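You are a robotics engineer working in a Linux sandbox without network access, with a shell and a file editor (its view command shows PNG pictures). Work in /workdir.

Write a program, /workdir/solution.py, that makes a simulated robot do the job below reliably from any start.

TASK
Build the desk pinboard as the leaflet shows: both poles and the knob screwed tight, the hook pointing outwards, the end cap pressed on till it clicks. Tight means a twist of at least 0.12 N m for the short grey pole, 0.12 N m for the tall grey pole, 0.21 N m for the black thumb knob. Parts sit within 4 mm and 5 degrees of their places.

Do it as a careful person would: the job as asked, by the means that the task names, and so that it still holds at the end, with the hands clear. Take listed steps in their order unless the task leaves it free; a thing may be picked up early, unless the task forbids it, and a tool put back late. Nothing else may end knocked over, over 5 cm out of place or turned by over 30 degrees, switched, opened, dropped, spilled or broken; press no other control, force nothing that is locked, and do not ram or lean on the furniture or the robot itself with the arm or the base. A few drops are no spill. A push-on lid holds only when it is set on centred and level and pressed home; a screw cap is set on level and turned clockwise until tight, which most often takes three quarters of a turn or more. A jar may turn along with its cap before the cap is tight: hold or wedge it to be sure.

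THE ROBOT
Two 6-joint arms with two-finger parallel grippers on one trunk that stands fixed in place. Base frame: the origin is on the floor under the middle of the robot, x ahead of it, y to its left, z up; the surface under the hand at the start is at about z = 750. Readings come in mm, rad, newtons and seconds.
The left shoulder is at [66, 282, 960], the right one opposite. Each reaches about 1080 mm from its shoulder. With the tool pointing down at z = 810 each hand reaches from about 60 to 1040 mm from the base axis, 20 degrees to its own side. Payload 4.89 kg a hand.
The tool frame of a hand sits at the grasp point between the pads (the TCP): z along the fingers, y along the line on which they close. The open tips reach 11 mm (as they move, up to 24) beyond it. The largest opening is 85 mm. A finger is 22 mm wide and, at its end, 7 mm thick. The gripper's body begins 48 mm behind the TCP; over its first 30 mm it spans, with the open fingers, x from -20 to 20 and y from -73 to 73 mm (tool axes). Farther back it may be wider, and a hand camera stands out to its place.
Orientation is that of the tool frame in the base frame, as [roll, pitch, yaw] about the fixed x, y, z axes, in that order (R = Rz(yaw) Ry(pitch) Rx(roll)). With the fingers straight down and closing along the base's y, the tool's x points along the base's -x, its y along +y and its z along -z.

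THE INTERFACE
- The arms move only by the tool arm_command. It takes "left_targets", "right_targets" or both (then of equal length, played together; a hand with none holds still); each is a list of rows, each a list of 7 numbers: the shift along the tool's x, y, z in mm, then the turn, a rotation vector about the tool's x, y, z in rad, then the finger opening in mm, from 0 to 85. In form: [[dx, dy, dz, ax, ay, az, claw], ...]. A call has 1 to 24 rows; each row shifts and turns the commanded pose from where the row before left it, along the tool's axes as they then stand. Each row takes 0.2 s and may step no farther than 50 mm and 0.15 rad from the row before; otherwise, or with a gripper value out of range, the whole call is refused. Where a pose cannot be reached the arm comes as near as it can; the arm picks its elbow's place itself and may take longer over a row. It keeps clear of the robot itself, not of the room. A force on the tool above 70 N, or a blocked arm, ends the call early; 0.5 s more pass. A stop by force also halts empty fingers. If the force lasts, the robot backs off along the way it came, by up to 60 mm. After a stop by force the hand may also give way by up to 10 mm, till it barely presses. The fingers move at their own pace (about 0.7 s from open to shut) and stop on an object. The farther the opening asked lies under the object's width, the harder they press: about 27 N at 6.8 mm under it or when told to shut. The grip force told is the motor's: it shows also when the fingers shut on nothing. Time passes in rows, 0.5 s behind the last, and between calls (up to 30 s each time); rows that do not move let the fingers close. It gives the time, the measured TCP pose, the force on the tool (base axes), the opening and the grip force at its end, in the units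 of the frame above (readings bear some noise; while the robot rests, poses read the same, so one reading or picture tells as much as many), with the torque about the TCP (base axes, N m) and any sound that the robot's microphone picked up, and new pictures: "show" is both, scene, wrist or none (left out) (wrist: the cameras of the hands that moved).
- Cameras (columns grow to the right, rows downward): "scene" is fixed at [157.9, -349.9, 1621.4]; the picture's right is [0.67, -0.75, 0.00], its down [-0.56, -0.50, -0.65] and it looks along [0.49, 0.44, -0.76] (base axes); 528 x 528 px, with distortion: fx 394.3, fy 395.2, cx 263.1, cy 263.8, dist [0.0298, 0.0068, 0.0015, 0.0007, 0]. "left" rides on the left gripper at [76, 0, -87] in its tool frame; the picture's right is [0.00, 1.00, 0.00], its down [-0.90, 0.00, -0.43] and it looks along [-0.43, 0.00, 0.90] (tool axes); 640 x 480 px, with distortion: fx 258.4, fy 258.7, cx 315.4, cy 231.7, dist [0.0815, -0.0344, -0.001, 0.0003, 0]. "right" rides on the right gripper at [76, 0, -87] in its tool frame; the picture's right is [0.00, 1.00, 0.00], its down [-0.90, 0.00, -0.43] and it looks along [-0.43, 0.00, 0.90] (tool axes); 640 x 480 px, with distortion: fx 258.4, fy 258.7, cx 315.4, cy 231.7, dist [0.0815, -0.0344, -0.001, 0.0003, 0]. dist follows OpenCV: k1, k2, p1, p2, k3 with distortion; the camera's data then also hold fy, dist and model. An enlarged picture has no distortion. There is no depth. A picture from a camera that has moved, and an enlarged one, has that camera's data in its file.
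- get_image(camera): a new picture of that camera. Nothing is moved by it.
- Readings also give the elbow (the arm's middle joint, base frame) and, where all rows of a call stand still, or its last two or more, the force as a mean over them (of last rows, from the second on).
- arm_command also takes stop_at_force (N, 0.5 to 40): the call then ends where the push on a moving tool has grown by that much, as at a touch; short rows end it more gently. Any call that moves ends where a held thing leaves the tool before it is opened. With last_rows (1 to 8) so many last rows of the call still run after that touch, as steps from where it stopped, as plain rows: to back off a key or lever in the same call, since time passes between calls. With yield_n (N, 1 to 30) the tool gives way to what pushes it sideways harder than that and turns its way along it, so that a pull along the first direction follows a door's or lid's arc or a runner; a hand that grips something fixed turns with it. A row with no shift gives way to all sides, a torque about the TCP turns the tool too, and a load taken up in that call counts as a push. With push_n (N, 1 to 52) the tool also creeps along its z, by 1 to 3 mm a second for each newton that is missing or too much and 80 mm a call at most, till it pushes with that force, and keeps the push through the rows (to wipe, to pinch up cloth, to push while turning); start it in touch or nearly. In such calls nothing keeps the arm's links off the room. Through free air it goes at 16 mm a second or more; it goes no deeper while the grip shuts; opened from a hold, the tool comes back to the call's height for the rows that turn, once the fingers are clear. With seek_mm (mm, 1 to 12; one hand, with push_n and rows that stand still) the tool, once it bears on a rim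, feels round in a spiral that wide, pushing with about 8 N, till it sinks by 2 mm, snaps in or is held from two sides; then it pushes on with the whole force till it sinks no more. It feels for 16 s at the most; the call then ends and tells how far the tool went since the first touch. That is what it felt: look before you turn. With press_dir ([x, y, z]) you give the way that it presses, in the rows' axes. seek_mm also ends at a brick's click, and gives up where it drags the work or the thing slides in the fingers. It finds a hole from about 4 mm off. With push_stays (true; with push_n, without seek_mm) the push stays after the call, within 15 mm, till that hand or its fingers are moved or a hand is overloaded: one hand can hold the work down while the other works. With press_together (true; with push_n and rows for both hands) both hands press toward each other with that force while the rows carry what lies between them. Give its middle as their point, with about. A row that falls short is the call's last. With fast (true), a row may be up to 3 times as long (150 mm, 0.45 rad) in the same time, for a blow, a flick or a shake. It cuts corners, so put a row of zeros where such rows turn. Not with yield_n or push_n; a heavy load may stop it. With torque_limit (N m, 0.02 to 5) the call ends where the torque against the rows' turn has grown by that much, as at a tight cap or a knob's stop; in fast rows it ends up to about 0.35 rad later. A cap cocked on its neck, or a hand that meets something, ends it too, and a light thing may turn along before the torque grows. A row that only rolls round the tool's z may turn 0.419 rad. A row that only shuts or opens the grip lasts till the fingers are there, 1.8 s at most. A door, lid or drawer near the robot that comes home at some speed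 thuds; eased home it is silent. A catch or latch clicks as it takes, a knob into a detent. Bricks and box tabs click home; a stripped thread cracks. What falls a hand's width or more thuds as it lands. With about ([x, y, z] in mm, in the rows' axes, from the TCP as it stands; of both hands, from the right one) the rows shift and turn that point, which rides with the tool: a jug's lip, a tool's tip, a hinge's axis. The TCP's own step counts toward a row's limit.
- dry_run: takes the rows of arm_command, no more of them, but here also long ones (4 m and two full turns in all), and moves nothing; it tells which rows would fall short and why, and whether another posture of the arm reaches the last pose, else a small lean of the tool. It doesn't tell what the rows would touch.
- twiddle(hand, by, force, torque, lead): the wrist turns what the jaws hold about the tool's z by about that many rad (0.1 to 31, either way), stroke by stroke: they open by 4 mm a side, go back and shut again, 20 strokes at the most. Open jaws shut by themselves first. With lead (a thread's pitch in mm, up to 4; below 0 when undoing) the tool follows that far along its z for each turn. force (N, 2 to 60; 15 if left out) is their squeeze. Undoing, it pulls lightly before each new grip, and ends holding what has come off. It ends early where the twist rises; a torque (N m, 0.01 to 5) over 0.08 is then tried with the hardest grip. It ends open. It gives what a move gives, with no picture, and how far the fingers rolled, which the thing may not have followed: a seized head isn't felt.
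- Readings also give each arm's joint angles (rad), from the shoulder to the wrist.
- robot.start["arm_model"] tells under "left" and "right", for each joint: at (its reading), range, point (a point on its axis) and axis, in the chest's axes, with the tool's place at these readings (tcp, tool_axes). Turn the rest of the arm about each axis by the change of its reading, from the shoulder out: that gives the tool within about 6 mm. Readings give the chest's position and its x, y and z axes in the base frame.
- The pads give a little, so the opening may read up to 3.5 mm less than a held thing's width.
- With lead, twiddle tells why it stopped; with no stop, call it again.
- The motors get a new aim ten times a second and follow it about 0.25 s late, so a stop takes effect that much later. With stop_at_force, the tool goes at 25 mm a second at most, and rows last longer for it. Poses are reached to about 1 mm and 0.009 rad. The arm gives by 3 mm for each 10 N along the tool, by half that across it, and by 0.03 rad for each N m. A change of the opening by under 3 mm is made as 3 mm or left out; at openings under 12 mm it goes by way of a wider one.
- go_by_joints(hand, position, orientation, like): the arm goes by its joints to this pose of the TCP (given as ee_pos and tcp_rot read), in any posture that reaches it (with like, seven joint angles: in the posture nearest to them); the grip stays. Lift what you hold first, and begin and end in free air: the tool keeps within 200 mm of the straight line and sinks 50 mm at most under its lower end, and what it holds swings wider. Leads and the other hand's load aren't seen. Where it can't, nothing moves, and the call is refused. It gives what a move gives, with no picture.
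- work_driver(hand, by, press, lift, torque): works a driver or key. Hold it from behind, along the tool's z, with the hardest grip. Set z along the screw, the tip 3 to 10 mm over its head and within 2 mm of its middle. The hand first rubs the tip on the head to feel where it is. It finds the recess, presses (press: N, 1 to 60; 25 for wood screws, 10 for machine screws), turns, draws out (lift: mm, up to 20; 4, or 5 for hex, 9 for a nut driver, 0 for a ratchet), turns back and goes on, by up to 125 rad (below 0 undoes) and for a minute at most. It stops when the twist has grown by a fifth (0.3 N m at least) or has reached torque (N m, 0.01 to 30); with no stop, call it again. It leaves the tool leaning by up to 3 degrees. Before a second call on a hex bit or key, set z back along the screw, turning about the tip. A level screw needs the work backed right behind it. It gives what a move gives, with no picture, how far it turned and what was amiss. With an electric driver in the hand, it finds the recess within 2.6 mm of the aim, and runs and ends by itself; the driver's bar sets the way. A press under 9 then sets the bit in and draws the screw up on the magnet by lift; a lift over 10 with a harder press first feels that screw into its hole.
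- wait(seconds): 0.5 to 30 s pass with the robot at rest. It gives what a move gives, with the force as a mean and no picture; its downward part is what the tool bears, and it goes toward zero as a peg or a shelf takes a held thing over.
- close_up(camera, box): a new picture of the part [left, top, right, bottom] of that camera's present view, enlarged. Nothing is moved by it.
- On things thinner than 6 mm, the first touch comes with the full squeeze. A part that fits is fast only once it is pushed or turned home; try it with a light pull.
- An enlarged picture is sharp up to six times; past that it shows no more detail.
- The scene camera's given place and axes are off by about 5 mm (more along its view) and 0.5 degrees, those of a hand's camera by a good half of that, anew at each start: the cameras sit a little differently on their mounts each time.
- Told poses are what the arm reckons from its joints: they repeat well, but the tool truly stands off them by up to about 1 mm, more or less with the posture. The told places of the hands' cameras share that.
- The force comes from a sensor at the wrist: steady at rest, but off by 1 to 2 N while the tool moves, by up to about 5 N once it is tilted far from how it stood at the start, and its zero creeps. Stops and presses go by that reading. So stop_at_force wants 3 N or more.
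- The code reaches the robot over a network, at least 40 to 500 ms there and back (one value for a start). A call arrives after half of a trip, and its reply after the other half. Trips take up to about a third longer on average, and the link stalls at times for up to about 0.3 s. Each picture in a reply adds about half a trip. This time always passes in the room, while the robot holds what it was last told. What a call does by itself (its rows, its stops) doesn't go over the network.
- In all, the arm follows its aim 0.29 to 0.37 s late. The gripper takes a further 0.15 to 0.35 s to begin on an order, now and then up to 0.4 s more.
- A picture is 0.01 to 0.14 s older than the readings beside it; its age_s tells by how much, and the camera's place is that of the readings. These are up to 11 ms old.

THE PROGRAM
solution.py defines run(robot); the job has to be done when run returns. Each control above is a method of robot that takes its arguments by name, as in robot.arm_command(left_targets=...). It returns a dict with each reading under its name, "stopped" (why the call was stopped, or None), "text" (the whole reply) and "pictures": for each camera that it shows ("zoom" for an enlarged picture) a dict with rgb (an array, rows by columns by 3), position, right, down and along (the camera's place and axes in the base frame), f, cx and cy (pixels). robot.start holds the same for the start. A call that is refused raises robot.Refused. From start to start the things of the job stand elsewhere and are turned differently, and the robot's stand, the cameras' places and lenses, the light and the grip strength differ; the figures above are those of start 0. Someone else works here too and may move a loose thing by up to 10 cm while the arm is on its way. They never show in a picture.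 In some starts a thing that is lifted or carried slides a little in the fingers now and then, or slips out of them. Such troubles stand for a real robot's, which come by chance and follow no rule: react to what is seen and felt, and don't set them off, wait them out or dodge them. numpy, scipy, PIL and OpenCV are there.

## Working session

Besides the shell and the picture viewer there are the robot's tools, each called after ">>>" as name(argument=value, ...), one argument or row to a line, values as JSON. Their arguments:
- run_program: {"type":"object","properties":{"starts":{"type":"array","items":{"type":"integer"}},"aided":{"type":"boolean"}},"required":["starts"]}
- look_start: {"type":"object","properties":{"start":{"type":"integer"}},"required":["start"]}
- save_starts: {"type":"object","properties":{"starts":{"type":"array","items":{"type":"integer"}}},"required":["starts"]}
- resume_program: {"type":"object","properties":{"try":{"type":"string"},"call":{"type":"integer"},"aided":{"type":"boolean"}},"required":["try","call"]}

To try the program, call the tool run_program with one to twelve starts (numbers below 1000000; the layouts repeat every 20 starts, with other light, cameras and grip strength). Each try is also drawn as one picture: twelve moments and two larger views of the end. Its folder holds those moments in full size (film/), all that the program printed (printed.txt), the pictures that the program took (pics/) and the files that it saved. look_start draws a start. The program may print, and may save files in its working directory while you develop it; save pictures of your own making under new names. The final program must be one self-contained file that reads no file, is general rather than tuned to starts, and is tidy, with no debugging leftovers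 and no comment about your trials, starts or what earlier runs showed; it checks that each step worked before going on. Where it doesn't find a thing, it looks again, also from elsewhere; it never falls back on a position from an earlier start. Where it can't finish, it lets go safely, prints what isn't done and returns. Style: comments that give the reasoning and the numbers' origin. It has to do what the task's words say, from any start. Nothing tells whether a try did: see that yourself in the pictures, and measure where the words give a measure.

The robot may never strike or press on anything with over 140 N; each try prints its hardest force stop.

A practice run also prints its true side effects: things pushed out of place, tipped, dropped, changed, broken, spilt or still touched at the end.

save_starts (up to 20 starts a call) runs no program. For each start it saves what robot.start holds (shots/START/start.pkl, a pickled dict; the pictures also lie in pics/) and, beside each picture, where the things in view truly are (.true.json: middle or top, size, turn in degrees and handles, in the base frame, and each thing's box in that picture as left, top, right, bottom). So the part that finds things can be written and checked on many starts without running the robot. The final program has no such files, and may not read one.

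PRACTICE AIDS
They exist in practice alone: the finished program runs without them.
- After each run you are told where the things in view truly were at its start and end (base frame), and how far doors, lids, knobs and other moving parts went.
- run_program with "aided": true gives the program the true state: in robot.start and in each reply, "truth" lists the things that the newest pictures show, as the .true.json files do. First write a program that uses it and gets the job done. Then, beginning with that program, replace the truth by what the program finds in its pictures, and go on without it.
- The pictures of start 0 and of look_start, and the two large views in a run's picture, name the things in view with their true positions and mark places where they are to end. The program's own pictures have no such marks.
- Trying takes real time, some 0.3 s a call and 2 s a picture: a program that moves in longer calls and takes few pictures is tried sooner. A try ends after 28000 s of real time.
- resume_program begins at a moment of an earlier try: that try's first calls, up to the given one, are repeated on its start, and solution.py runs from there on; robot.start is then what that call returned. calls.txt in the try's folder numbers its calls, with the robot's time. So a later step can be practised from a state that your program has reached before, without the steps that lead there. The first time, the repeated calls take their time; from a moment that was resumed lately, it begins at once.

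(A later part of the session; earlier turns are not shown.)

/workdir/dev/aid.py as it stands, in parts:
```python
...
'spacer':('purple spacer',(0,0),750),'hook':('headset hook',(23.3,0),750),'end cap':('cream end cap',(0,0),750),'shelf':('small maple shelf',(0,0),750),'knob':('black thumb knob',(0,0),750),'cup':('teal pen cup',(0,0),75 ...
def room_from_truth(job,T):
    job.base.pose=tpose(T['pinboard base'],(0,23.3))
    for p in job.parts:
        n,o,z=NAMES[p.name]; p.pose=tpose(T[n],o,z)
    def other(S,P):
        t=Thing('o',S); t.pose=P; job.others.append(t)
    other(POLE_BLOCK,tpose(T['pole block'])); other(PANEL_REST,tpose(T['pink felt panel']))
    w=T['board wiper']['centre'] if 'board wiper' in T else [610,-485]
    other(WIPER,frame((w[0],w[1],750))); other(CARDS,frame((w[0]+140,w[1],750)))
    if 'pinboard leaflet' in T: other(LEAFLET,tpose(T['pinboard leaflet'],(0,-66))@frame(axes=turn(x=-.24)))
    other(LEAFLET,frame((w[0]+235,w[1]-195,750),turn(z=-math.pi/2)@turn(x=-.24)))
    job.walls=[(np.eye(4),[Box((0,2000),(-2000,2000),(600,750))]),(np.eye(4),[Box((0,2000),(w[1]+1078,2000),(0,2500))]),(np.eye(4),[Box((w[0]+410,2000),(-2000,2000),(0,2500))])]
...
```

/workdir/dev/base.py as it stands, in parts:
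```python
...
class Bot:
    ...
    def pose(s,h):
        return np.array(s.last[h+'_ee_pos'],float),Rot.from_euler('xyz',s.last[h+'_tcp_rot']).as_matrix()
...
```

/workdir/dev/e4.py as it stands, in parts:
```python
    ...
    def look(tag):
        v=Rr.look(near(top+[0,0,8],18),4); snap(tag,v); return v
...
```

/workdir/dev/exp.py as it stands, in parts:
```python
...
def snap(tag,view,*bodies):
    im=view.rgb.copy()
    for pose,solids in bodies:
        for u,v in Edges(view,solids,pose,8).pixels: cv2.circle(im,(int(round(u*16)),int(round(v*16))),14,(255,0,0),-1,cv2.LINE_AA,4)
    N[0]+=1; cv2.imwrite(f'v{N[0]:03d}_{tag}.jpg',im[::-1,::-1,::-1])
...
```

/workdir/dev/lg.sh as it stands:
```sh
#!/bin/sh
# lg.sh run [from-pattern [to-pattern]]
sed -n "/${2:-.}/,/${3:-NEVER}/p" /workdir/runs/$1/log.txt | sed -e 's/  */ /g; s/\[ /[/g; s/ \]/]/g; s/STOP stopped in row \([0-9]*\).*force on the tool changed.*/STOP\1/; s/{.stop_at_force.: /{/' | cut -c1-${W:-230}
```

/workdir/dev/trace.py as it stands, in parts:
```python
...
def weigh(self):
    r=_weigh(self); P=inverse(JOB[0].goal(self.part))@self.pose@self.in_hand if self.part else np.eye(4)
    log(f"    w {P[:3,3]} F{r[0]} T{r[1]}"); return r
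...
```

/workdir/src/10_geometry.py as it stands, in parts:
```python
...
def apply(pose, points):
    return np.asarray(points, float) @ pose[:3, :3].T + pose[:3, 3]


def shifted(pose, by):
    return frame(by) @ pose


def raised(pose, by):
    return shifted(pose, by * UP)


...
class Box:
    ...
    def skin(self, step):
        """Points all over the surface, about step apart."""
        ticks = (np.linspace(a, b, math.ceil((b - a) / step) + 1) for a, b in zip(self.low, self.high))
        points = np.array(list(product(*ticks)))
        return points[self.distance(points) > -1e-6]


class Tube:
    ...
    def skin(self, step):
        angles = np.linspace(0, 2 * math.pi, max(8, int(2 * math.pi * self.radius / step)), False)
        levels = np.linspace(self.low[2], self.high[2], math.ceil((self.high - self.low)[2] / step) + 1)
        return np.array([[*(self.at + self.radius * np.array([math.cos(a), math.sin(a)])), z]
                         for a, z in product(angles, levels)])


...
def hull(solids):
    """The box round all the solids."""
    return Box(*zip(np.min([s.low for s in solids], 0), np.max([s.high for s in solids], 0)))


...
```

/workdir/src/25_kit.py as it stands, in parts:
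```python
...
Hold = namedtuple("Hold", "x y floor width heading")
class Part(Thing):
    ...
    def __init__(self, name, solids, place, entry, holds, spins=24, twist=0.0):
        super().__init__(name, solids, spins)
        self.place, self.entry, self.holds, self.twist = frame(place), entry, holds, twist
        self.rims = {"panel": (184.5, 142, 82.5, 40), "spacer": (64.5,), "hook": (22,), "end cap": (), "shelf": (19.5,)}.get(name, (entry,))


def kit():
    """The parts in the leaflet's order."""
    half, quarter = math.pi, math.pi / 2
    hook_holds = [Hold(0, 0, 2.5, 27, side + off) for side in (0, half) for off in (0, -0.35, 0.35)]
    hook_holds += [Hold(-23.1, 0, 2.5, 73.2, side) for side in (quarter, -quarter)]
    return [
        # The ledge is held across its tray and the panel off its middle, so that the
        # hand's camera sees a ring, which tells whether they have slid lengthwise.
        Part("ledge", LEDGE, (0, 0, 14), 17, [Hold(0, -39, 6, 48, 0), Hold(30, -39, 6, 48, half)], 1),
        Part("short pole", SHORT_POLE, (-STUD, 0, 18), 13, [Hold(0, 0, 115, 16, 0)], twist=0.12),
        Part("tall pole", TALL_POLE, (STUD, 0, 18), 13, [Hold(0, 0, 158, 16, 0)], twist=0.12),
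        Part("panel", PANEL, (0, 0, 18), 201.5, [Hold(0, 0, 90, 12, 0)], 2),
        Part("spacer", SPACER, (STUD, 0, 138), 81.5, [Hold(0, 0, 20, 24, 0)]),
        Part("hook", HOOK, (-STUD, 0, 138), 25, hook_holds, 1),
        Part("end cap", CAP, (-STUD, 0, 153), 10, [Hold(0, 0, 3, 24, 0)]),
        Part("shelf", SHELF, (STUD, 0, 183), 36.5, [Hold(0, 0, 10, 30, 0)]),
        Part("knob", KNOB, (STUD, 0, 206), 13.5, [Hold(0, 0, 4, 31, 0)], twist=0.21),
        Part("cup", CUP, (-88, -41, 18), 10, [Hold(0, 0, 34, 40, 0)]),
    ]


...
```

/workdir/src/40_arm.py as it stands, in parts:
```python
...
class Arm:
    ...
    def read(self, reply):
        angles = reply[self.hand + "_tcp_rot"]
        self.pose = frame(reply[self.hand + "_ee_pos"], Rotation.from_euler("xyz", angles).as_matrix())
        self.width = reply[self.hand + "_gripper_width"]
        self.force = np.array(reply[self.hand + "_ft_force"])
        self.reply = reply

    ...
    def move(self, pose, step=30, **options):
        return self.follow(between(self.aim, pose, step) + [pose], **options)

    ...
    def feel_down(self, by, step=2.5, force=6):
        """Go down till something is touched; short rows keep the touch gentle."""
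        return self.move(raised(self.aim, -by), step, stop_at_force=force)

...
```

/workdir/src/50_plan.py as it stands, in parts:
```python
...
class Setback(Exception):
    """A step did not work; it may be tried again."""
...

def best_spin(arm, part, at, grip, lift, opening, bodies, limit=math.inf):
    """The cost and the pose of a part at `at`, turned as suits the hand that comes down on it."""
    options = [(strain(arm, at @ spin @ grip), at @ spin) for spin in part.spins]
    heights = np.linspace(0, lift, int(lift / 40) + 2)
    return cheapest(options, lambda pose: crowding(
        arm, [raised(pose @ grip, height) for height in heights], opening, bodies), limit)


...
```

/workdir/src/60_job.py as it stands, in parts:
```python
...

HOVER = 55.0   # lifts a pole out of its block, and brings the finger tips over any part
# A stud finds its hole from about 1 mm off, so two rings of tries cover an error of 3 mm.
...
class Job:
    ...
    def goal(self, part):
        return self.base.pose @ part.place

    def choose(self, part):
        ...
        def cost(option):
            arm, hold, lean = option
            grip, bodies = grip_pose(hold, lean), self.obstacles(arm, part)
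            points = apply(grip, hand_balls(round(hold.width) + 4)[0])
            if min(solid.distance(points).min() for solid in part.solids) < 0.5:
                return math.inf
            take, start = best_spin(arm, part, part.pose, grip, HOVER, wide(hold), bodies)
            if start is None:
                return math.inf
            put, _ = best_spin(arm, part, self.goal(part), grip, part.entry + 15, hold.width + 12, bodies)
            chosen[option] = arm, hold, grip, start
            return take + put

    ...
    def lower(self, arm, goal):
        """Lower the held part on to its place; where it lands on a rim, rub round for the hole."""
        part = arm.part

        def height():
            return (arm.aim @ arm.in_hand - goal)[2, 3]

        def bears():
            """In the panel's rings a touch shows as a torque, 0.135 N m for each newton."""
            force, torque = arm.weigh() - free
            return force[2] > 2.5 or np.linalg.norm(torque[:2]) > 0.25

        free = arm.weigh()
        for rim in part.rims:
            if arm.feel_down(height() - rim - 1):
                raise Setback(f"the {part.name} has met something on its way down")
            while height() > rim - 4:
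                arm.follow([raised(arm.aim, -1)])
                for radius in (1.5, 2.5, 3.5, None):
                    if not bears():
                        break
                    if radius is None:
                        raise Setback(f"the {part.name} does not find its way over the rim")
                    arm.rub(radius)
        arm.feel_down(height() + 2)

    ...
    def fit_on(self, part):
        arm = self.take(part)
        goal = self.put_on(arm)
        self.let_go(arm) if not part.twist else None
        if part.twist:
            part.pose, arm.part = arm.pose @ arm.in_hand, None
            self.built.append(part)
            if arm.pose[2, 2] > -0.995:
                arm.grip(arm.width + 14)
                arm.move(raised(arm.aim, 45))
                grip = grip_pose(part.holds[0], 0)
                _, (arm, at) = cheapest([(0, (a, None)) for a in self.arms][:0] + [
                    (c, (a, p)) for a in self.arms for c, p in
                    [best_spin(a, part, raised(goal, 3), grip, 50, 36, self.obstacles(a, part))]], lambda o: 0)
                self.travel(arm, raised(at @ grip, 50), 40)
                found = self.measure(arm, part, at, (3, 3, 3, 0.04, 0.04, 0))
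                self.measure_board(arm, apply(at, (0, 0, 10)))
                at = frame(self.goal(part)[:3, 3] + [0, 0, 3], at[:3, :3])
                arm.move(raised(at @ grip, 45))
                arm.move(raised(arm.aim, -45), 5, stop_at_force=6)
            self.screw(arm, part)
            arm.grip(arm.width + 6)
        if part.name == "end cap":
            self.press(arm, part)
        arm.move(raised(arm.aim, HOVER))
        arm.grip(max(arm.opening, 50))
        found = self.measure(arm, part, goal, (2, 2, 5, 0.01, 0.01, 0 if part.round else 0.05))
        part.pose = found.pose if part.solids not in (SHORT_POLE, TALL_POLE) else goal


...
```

View /workdir/pics/a.png

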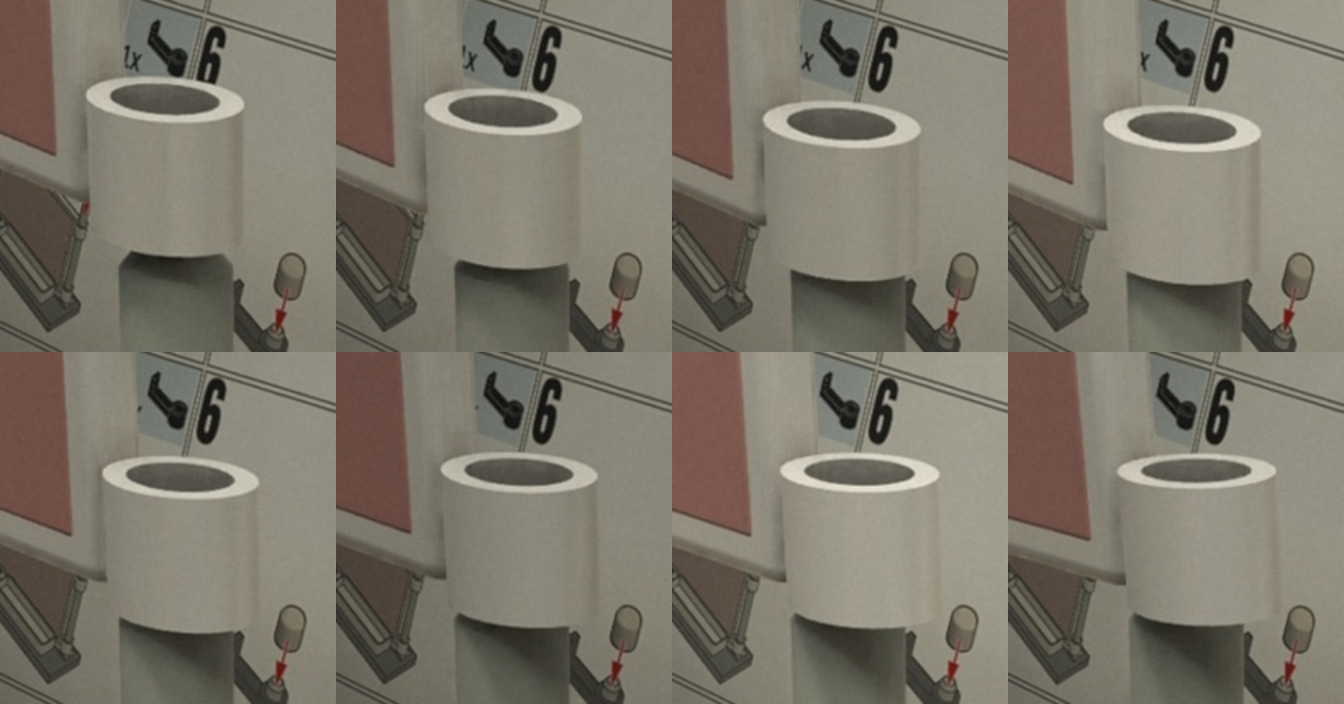

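```bash
cd /workdir
python3 - <<'EOF'
p='src/60_job.py'; s=open(p).read()
s=s.replace('''        free = arm.weigh()
''','''        free = arm.weigh()
        if part.name == "panel":
            arm.move(shifted(arm.aim, goal[:3, 0] * BIAS[0] * np.sign(goal[:3, 0] @ self.base.pose[:3, 0])))
            for h in (189, 186, 184, 182, 179, 174, 160, 147, 144, 142, 140, 137, 130, 110, 88, 84, 82, 80, 77, 70, 45, 42, 40, 38, 35, 20, 3):
                arm.move(raised(arm.aim, h - height()), 2)
                force, torque = arm.weigh() - free
                if force[2] > 8:
                    snap("stuck", self.other(arm).look(apply(arm.pose @ arm.in_hand, part.hull.skin(40))))
                    raise Setback("stuck")
            arm.feel_down(height() + 2)
            return
''')
s=s.replace("put, _ = best_spin(arm, part, self.goal(part), grip, part.entry + 15, hold.width + 12, bodies)","put, _ = best_spin(arm, part.fits, self.goal(part), grip, part.entry + 15, hold.width + 12, bodies)")
s=s.replace("best_spin(arm, part, part.pose,","best_spin(arm, part.spins, part.pose,").replace("best_spin(arm, part, self.goal","best_spin(arm, part.fits, self.goal").replace("best_spin(a, part, raised","best_spin(a, part.spins, raised")
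s=s.replace("HOVER = 55.0","BIAS = [0]\nHOVER = 55.0")
open(p,'w').write(s)
p='src/50_plan.py'; s=open(p).read()
s=s.replace("def best_spin(arm, part, at,","def best_spin(arm, spins, at,").replace("for spin in part.spins]","for spin in spins]")
open(p,'w').write(s)
p='src/25_kit.py'; s=open(p).read()
s=s.replace('''        self.rims =''','''        self.fits = self.spins if self.round else self.spins[:1]
        self.rims =''')
s=s.replace("[Hold(0, 0, 90, 12, 0)]","[Hold(90, 0, 85, 12, side) for side in (0, half)]")
open(p,'w').write(s)
p='dev/aid.py'; s=open(p).read()
s=s.replace('''    room_from_truth(job,T)
    for a''','''    room_from_truth(job,T)
    if round(T['pinboard base']['centre'][0]) in (659,712): job.parts[3].holds=[Hold(0,0,85,12,s) for s in (0,math.pi)]; BIAS[0]=-1.2
    for a''')
open(p,'w').write(s)
EOF
./build.sh dev/exp.py dev/trace.py dev/aid.py
```

```text
(no output)
```

>>> run_program(
  starts=[9,13,5,14],
  aided=true,
)

```text
start 9: the program ran to its end; ended at 534 s after 173 calls; force stops 0; side effects: pb panel is still touched; picture: runs/018_start9/film.png
truly, at the start (base frame, mm): pinboard base middle [659.0, 45.0, 765.0], turned -89.0 degrees; pen ledge middle [517.0, 31.0, 760.0], turned -90.0 degrees; pink felt panel middle [817.0, 330.0, 816.0], turned -99.0 degrees; headset hook middle [713.0, 322.0, 761.0], turned -106.0 degrees; purple spacer middle [688.0, -183.0, 772.0], turned 112.0 degrees; small maple shelf middle [556.0, 386.0, 761.0], turned 83.0 degrees; teal pen cup middle [628.0, 499.0, 781.0], turned 46.0 degrees; short grey pole middle [701.0, -290.0, 828.0], turned -93.0 degrees; tall grey pole middle [698.0, -354.0, 857.0], turned -93.0 degrees; cream end cap middle [488.0, -193.0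, 760.0], turned 104.0 degrees; black thumb knob middle [501.0, -397.0, 760.0], turned 160.0 degrees; pole block middle [700.0, -322.0, 768.0], turned -93.0 degrees; yellow card pack middle [700.0, -485.0, 760.0], turned -6.0 degrees; pinboard leaflet middle [843.0, -152.0, 895.0], turned -91.0 degrees; board wiper middle [560.0, -485.0, 760.0], turned 4.0 degrees; panel rest middle [817.0, 330.0, 764.0], turned -99.0 degrees
truly, at the end (base frame, mm): pinboard base middle [659.0, 45.0, 765.0], turned -88.0 degrees; pen ledge middle [656.0, 44.0, 774.0], turned -89.0 degrees; pink felt panel middle [682.0, 47.0, 995.0], turned 92.0 degrees; headset hook middle [713.0, 322.0, 761.0], turned -106.0 degrees; purple spacer middle [688.0, -183.0, 772.0], turned 112.0 degrees; small maple shelf middle [556.0, 386.0, 761.0], turned 83.0 degrees; teal pen cup middle [628.0, 499.0, 781.0], turned 46.0 degrees; short grey pole middle [678.0, 180.0, 840.0], turned -104.0 degrees; tall grey pole middle [686.0, -90.0, 869.0], turned -82.0 degrees; cream end cap middle [488.0, -193.0, 760.0], turned 104.0 degrees; black thumb knob middle [501.0, -397.0, 760.0], turned 160.0 degrees; pinboard leaflet middle [843.0, -152.0, 895.0], turned -91.0 degrees; panel rest middle [817.0, 330.0, 764.0], turned -99.0 degrees
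truly, parts that move: brown kit box lid flap turns from 90 (shut) to 0 (open) degrees: 0 at the start, 0 to 0 on the way, 0 at the end
SETBACK stuck

start 13: the program ran to its end; ended at 303 s after 126 calls; force stops 0; side effects: pb tall is still touched; picture: runs/018_start13/film.png
truly, at the start (base frame, mm): pinboard base middle [699.0, 68.0, 765.0], turned -89.0 degrees; pen ledge middle [576.0, 46.0, 760.0], turned -89.0 degrees; pink felt panel middle [860.0, 411.0, 816.0], turned -94.0 degrees; headset hook middle [723.0, 588.0, 761.0], turned -176.0 degrees; purple spacer middle [666.0, -357.0, 772.0], turned -180.0 degrees; small maple shelf middle [698.0, 368.0, 761.0], turned 77.0 degrees; teal pen cup middle [783.0, 503.0, 781.0], turned -134.0 degrees; short grey pole middle [618.0, -188.0, 828.0], turned -61.0 degrees; tall grey pole middle [649.0, -244.0, 857.0], turned -61.0 degrees; cream end cap middle [591.0, -333.0, 760.0], turned 90.0 degrees; black thumb knob middle [764.0, -156.0, 760.0], turned 0.0 degrees; pole block middle [633.0, -216.0, 768.0], turned -61.0 degrees; board wiper middle [610.0, -435.0, 760.0], turned 4.0 degrees; yellow card pack middle [750.0, -435.0, 760.0], turned -6.0 degrees; pinboard leaflet middle [887.0, 34.0, 895.0], turned -88.0 degrees
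truly, at the end (base frame, mm): pinboard base middle [699.0, 68.0, 765.0], turned -89.0 degrees; pen ledge middle [697.0, 67.0, 774.0], turned -89.0 degrees; pink felt panel middle [860.0, 411.0, 816.0], turned -94.0 degrees; headset hook middle [723.0, 588.0, 761.0], turned -176.0 degrees; purple spacer middle [666.0, -357.0, 772.0], turned -180.0 degrees; small maple shelf middle [698.0, 368.0, 761.0], turned 77.0 degrees; teal pen cup middle [783.0, 503.0, 781.0], turned -134.0 degrees; short grey pole middle [720.0, 204.0, 840.0], turned -44.0 degrees; tall grey pole middle [727.0, -67.0, 882.0], turned -45.0 degrees; cream end cap middle [591.0, -333.0, 760.0], turned 90.0 degrees; black thumb knob middle [764.0, -156.0, 760.0], turned 0.0 degrees; pinboard leaflet middle [887.0, 34.0, 895.0], turned -88.0 degrees; pole block middle [633.0, -216.0, 768.0], turned -61.0 degrees; yellow card pack middle [750.0, -435.0, 760.0], turned -6.0 degrees; board wiper middle [610.0, -435.0, 760.0], turned 4.0 degrees
truly, parts that move: brown kit box lid flap turns from 90 (shut) to 0 (open) degrees: 0 at the start, 0 to 0 on the way, 0 at the end
SETBACK the tall pole does not find its way over the rim

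start 5: the program ran to its end; ended at 501 s after 163 calls; force stops 0; side effects: pb panel is still touched; picture: runs/018_start5/film.png
truly, at the start (base frame, mm): pinboard base middle [648.0, 74.0, 765.0], turned -90.0 degrees; pen ledge middle [529.0, 60.0, 760.0], turned -87.0 degrees; pink felt panel middle [828.0, 332.0, 816.0], turned -95.0 degrees; headset hook middle [690.0, 345.0, 761.0], turned -104.0 degrees; purple spacer middle [737.0, -130.0, 772.0], turned 174.0 degrees; small maple shelf middle [537.0, 348.0, 761.0], turned -10.0 degrees; teal pen cup middle [550.0, 510.0, 781.0], turned 102.0 degrees; short grey pole middle [679.0, -260.0, 828.0], turned -77.0 degrees; tall grey pole middle [693.0, -323.0, 857.0], turned -77.0 degrees; cream end cap middle [550.0, -348.0, 760.0], turned -154.0 degrees; black thumb knob middle [570.0, -160.0, 760.0], turned -142.0 degrees; pole block middle [686.0, -291.0, 768.0], turned -77.0 degrees; panel rest middle [828.0, 332.0, 764.0], turned -95.0 degrees; pinboard leaflet middle [845.0, -133.0, 895.0], turned -91.0 degrees; board wiper middle [560.0, -485.0, 760.0], turned 4.0 degrees; yellow card pack middle [700.0, -485.0, 760.0], turned -6.0 degrees
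truly, at the end (base frame, mm): pinboard base middle [649.0, 74.0, 765.0], turned -90.0 degrees; pen ledge middle [646.0, 74.0, 774.0], turned -90.0 degrees; pink felt panel middle [672.0, 76.0, 1013.0], turned 89.0 degrees; headset hook middle [690.0, 345.0, 761.0], turned -104.0 degrees; purple spacer middle [737.0, -130.0, 772.0], turned 174.0 degrees; small maple shelf middle [537.0, 348.0, 761.0], turned -10.0 degrees; teal pen cup middle [550.0, 510.0, 781.0], turned 102.0 degrees; short grey pole middle [671.0, 210.0, 840.0], turned -19.0 degrees; tall grey pole middle [672.0, -61.0, 869.0], turned -72.0 degrees; cream end cap middle [550.0, -348.0, 760.0], turned -154.0 degrees; black thumb knob middle [570.0, -160.0, 760.0], turned -142.0 degrees; pinboard leaflet middle [845.0, -133.0, 895.0], turned -91.0 degrees; pole block middle [686.0, -291.0, 768.0], turned -77.0 degrees
truly, parts that move: brown kit box lid flap turns from 90 (shut) to 0 (open) degrees: 0 at the start, 0 to 0 on the way, 0 at the end
SETBACK stuck

start 14: the program ran to its end; ended at 451 s after 163 calls; force stops 0; side effects: pb panel is still touched; picture: runs/018_start14/film.png
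truly, at the start (base frame, mm): pinboard base middle [650.0, 14.0, 765.0], turned -95.0 degrees; pen ledge middle [516.0, 41.0, 760.0], turned -95.0 degrees; pink felt panel middle [810.0, 328.0, 816.0], turned -85.0 degrees; headset hook middle [673.0, 331.0, 761.0], turned 68.0 degrees; purple spacer middle [478.0, -261.0, 772.0], turned -15.0 degrees; small maple shelf middle [540.0, 376.0, 761.0], turned 8.0 degrees; teal pen cup middle [571.0, 483.0, 781.0], turned 4.0 degrees; short grey pole middle [632.0, -249.0, 828.0], turned -76.0 degrees; tall grey pole middle [648.0, -311.0, 857.0], turned -76.0 degrees; cream end cap middle [661.0, -391.0, 760.0], turned -147.0 degrees; black thumb knob middle [530.0, -173.0, 760.0], turned 81.0 degrees; pole block middle [640.0, -280.0, 768.0], turned -76.0 degrees; pinboard leaflet middle [838.0, -79.0, 895.0], turned -92.0 degrees; panel rest middle [810.0, 328.0, 764.0], turned -85.0 degrees; board wiper middle [560.0, -485.0, 760.0], turned 4.0 degrees
truly, at the end (base frame, mm): pinboard base middle [649.0, 14.0, 765.0], turned -95.0 degrees; pen ledge middle [647.0, 14.0, 774.0], turned -95.0 degrees; pink felt panel middle [672.0, 13.0, 1008.0], turned 86.0 degrees; headset hook middle [673.0, 331.0, 761.0], turned 68.0 degrees; purple spacer middle [478.0, -261.0, 772.0], turned -15.0 degrees; small maple shelf middle [540.0, 376.0, 761.0], turned 8.0 degrees; teal pen cup middle [571.0, 483.0, 781.0], turned 4.0 degrees; short grey pole middle [683.0, 147.0, 840.0], turned -7.0 degrees; tall grey pole middle [662.0, -123.0, 869.0], turned -73.0 degrees; cream end cap middle [661.0, -391.0, 760.0], turned -147.0 degrees; black thumb knob middle [530.0, -173.0, 760.0], turned 81.0 degrees; pinboard leaflet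 middle [838.0, -79.0, 895.0], turned -92.0 degrees; pole block middle [640.0, -280.0, 768.0], turned -76.0 degrees
truly, parts that move: brown kit box lid flap turns from 90 (shut) to 0 (open) degrees: 0 at the start, 0 to 0 on the way, 0 at the end
SETBACK stuck
```

```bash
cd /workdir && for r in 018_start9 018_start5 018_start14; do W=250 dev/lg.sh $r "= panel" truth | grep -v see_board; done; W=170 dev/lg.sh 018_start13 "= tall" | tail -n +2 | head -20
```

```text
===== panel
 choose panel: left Hold(x=0, y=0, floor=85, width=12, heading=0) lean 0 roll -1.36 (0.4s)
 fit v25 panel_loose [816.85 330.78 755.97] r[0.04 0.23 81.02] sup 0.76 n26 shift [-0.15 0.78 -0.03] r[-0.11 0.18 0.02]
 [shut] t476 p[817.3 330.9 865.3] F[-1.1 -0.1 1.] T[-0.12 -0.04 -0.03] w9.1 
 fit v30 panel_held [681.84 45.28 979.86] r[-0.45 -0.37 -88.75] sup 0.86 n311 shift [0.43 0.39 -0.49] r[-0.13 -0.31 0.62]
 fit v32 panel_held [682.09 45.69 979.11] r[-0.51 -0.31 -88.25] sup 0.86 n310 shift [0.42 0.21 0.54] r[0.08 -0. 0.01]
 fit v34 panel_held [681.9 45.21 979.91] r[-0.55 -0.3 -88.29] sup 0.85 n316 shift [0.34 0.18 0.1] r[0.03 -0.02 0.04]
 w [-0.13 -0.08 211.32] F[-0.2 0.9 -1.9] T[-0.12 -0.02 0.]
 w [-1.12 0.35 188.72] F[0. 1. -2.2] T[-0.14 0. 0.01]
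 w [-0.91 0.54 186.02] F[0.4 0.6 -2.1] T[-0.09 0.06 0.02]
 w [-1.57 0.02 183.52] F[0. 0.8 -1.3] T[-0.19 -0.05 0.03]
 w [-1.57 0.12 182.02] F[0.4 1. -1.7] T[-0.17 0. 0.03]
 w [-2.39 -0.24 179.32] F[0. 1.4 -1.] T[-0.3 -0.06 0.03]
 w [-1.2 0.05 175.42] F[0.2 3.8 2.6] T[-0.52 -0.02 0.03]
 [left n8 {} miss7.0] t529 p[682.1 50.7 1044.] F[-0.3 11.4 12.5] T[-0.25 0.05 -0.01] w8.9 rel [-4.84 0.64 166.12] r[-0.11 -0.37 0.28] 
 w [-5.07 0.75 166.12] F[-0.2 11. 12.3] T[-0.05 0.05 0.02]
SETBACK stuck
SEARCH panel
 truth {'name': 'pink felt panel', 'centre': [682.0, 47.0, 995.0], 'size': [295.0, 25.0, 120.0], 'yaw': 92.0, 'tilt': 9, 'foot_top_z': [913.0, 1078.0]}
===== panel
 choose panel: left Hold(x=90, y=0, floor=85, width=12, heading=0) lean 20 roll -1.41 (0.3s)
 fit v25 panel_loose [828.97 334.05 756.3] r[-0.14 -0.29 84.71] sup 0.72 n137 shift [0.97 2.05 0.3] r[0.08 -0.28 -0.28]
 [shut] t465 p[836.9 420.1 868.8] F[0.5 0.7 0.3] T[-0.26 0.06 0.03] w9.1 
 fit v30 panel_held [675.92 71.21 981.76] r[1.02 0.24 -90.5] sup 0.88 n299 shift [-2.68 0.76 0.16] r[-0.21 0.8 0.05]
 fit v32 panel_held [675.11 73.04 979.64] r[0.3 -0.2 -90.47] sup 0.90 n296 shift [0.65 0.58 0.1] r[0.03 -0.05 0.07]
 w [0.1 0.5 211.61] F[0.1 -1.2 -1.] T[0.05 0. -0.04]
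 w [0. 0.1 189.51] F[0.1 -1.3 0.3] T[0.11 0. 0.]
 w [-0.19 0. 187.72] F[0.2 -1.5 2.2] T[0.14 -0.01 0.]
 w [0.19 -0.02 186.92] F[0. -0.5 7.4] T[-0.01 0.01 -0.02]
SETBACK stuck
SEARCH panel
 truth {'name': 'pink felt panel', 'centre': [672.0, 76.0, 1013.0], 'size': [295.0, 25.0, 120.0], 'yaw': 89.0, 'tilt': 1, 'foot_top_z': [950.0, 1076.0]}
===== panel
 choose panel: left Hold(x=90, y=0, floor=85, width=12, heading=0) lean 20 roll -1.60 (0.2s)
 fit v25 panel_loose [809.06 328.96 756.14] r[0.09 -0. 95.29] sup 0.79 n139 shift [-0.94 0.96 0.14] r[0.06 0.06 0.29]
 [shut] t417 p[801.4 415.2 867.4] F[1.9 0.6 -0.9] T[-0.04 0.25 0.14] w9.2 
 fit v30 panel_held [669.63 13.28 979.83] r[-0.13 0.05 -94.07] sup 0.87 n465 shift [0.94 -0.37 -0.44] r[0.03 -0.11 -0.39]
 w [-0.15 0.62 210.63] F[-2.4 0.5 -2.4] T[-0.28 -0.35 0.09]
 w [-0.69 -0.22 189.63] F[-2. 0.6 -2.1] T[-0.27 -0.3 0.08]
 w [-0.42 0.2 186.83] F[-2.1 0.4 -1.9] T[-0.26 -0.3 0.07]
 w [-0.46 -1.02 185.53] F[-3. 0.5 -0.4] T[-0.28 -0.22 0.03]
 w [-0.88 -0.73 184.63] F[-3.6 2.8 4.1] T[-0.38 -0.07 -0.05]
 [left n3 {} miss5.3] t449 p[665.6 -73.8 1063.9] F[-3.3 3.4 6.7] T[-0.36 -0.04 -0.07] w9.2 rel [-1.26 -0.62 183.95] r[-0.16 -0.18 0.68] 
 w [-2.01 -0.55 183.9] F[-3.3 4.9 8.] T[-0.33 -0.08 -0.03]
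SETBACK stuck
SEARCH panel
 truth {'name': 'pink felt panel', 'centre': [672.0, 13.0, 1008.0], 'size': [295.0, 25.0, 120.0], 'yaw': 86.0, 'tilt': 3, 'foot_top_z': [941.0, 1076.0]}
 choose tall pole: right Hold(x=0, y=0, floor=158, width=16, heading=0) lean 0 roll 0.09 (0.1s)
 fit v17 tallpole_loose [650.97 -244.99 755.79] r[-0.03 -0.32 -1.] sup 0.73 n388 shift [1.97 -0.99 -0.21] r[-0.03 -0.32 -0.]
 [shut] t252 p[650.3 -245.1 938.5] F[-0.1 0. 0.3] T[0.09 -0.08 0.02] w15.9 
 fit v18 tallpole_see_board [722.51 67.41 749.72] r[0. 0. -88.75] sup 0.77 n591 shift [-0.46 -0.94 -0.67] r[0. 0. 0.14]
 fit v20 tallpole_see_board [724.05 69.15 749.12] r[0. 0. -88.75] sup 0.82 n865 shift [1.55 1.74 -0.6] r[0. 0. 0.]
 fit v22 tallpole_held [724.02 -69.58 791.52] r[-0.21 0.4 15.97] sup 0.74 n421 shift [1.13 -0.73 -1.32] r[-0.17 0.51 0.]
 w [-0.37 0.48 23.] F[-1. -0.1 -0.4] T[0.03 -0.16 0.03]
 w [-0.16 0.97 14.3] F[-0.4 0.1 3.6] T[0.01 -0.07 0.03]
 rub 1.5
 w [0.1 0.21 14.1] F[-1.2 0.6 2.8] T[0.09 -0.07 0.]
 rub 2.5
 w [0.96 1.4 14.19] F[0.1 0.6 3.3] T[0.03 -0.09 0.03]
 rub 3.5
 w [0.96 1.55 14.09] F[0.1 -0.9 3.7] T[0.05 -0.22 0.02]
SETBACK the tall pole does not find its way over the rim
SEARCH tall pole
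 truth {'name': 'tall grey pole', 'centre': [727.0, -67.0, 882.0], 'size': [16.0, 16.0, 202.0], 'yaw': -45.0, 'tilt': 0, 'foot_top_z': [781.0, 983.0]}
```

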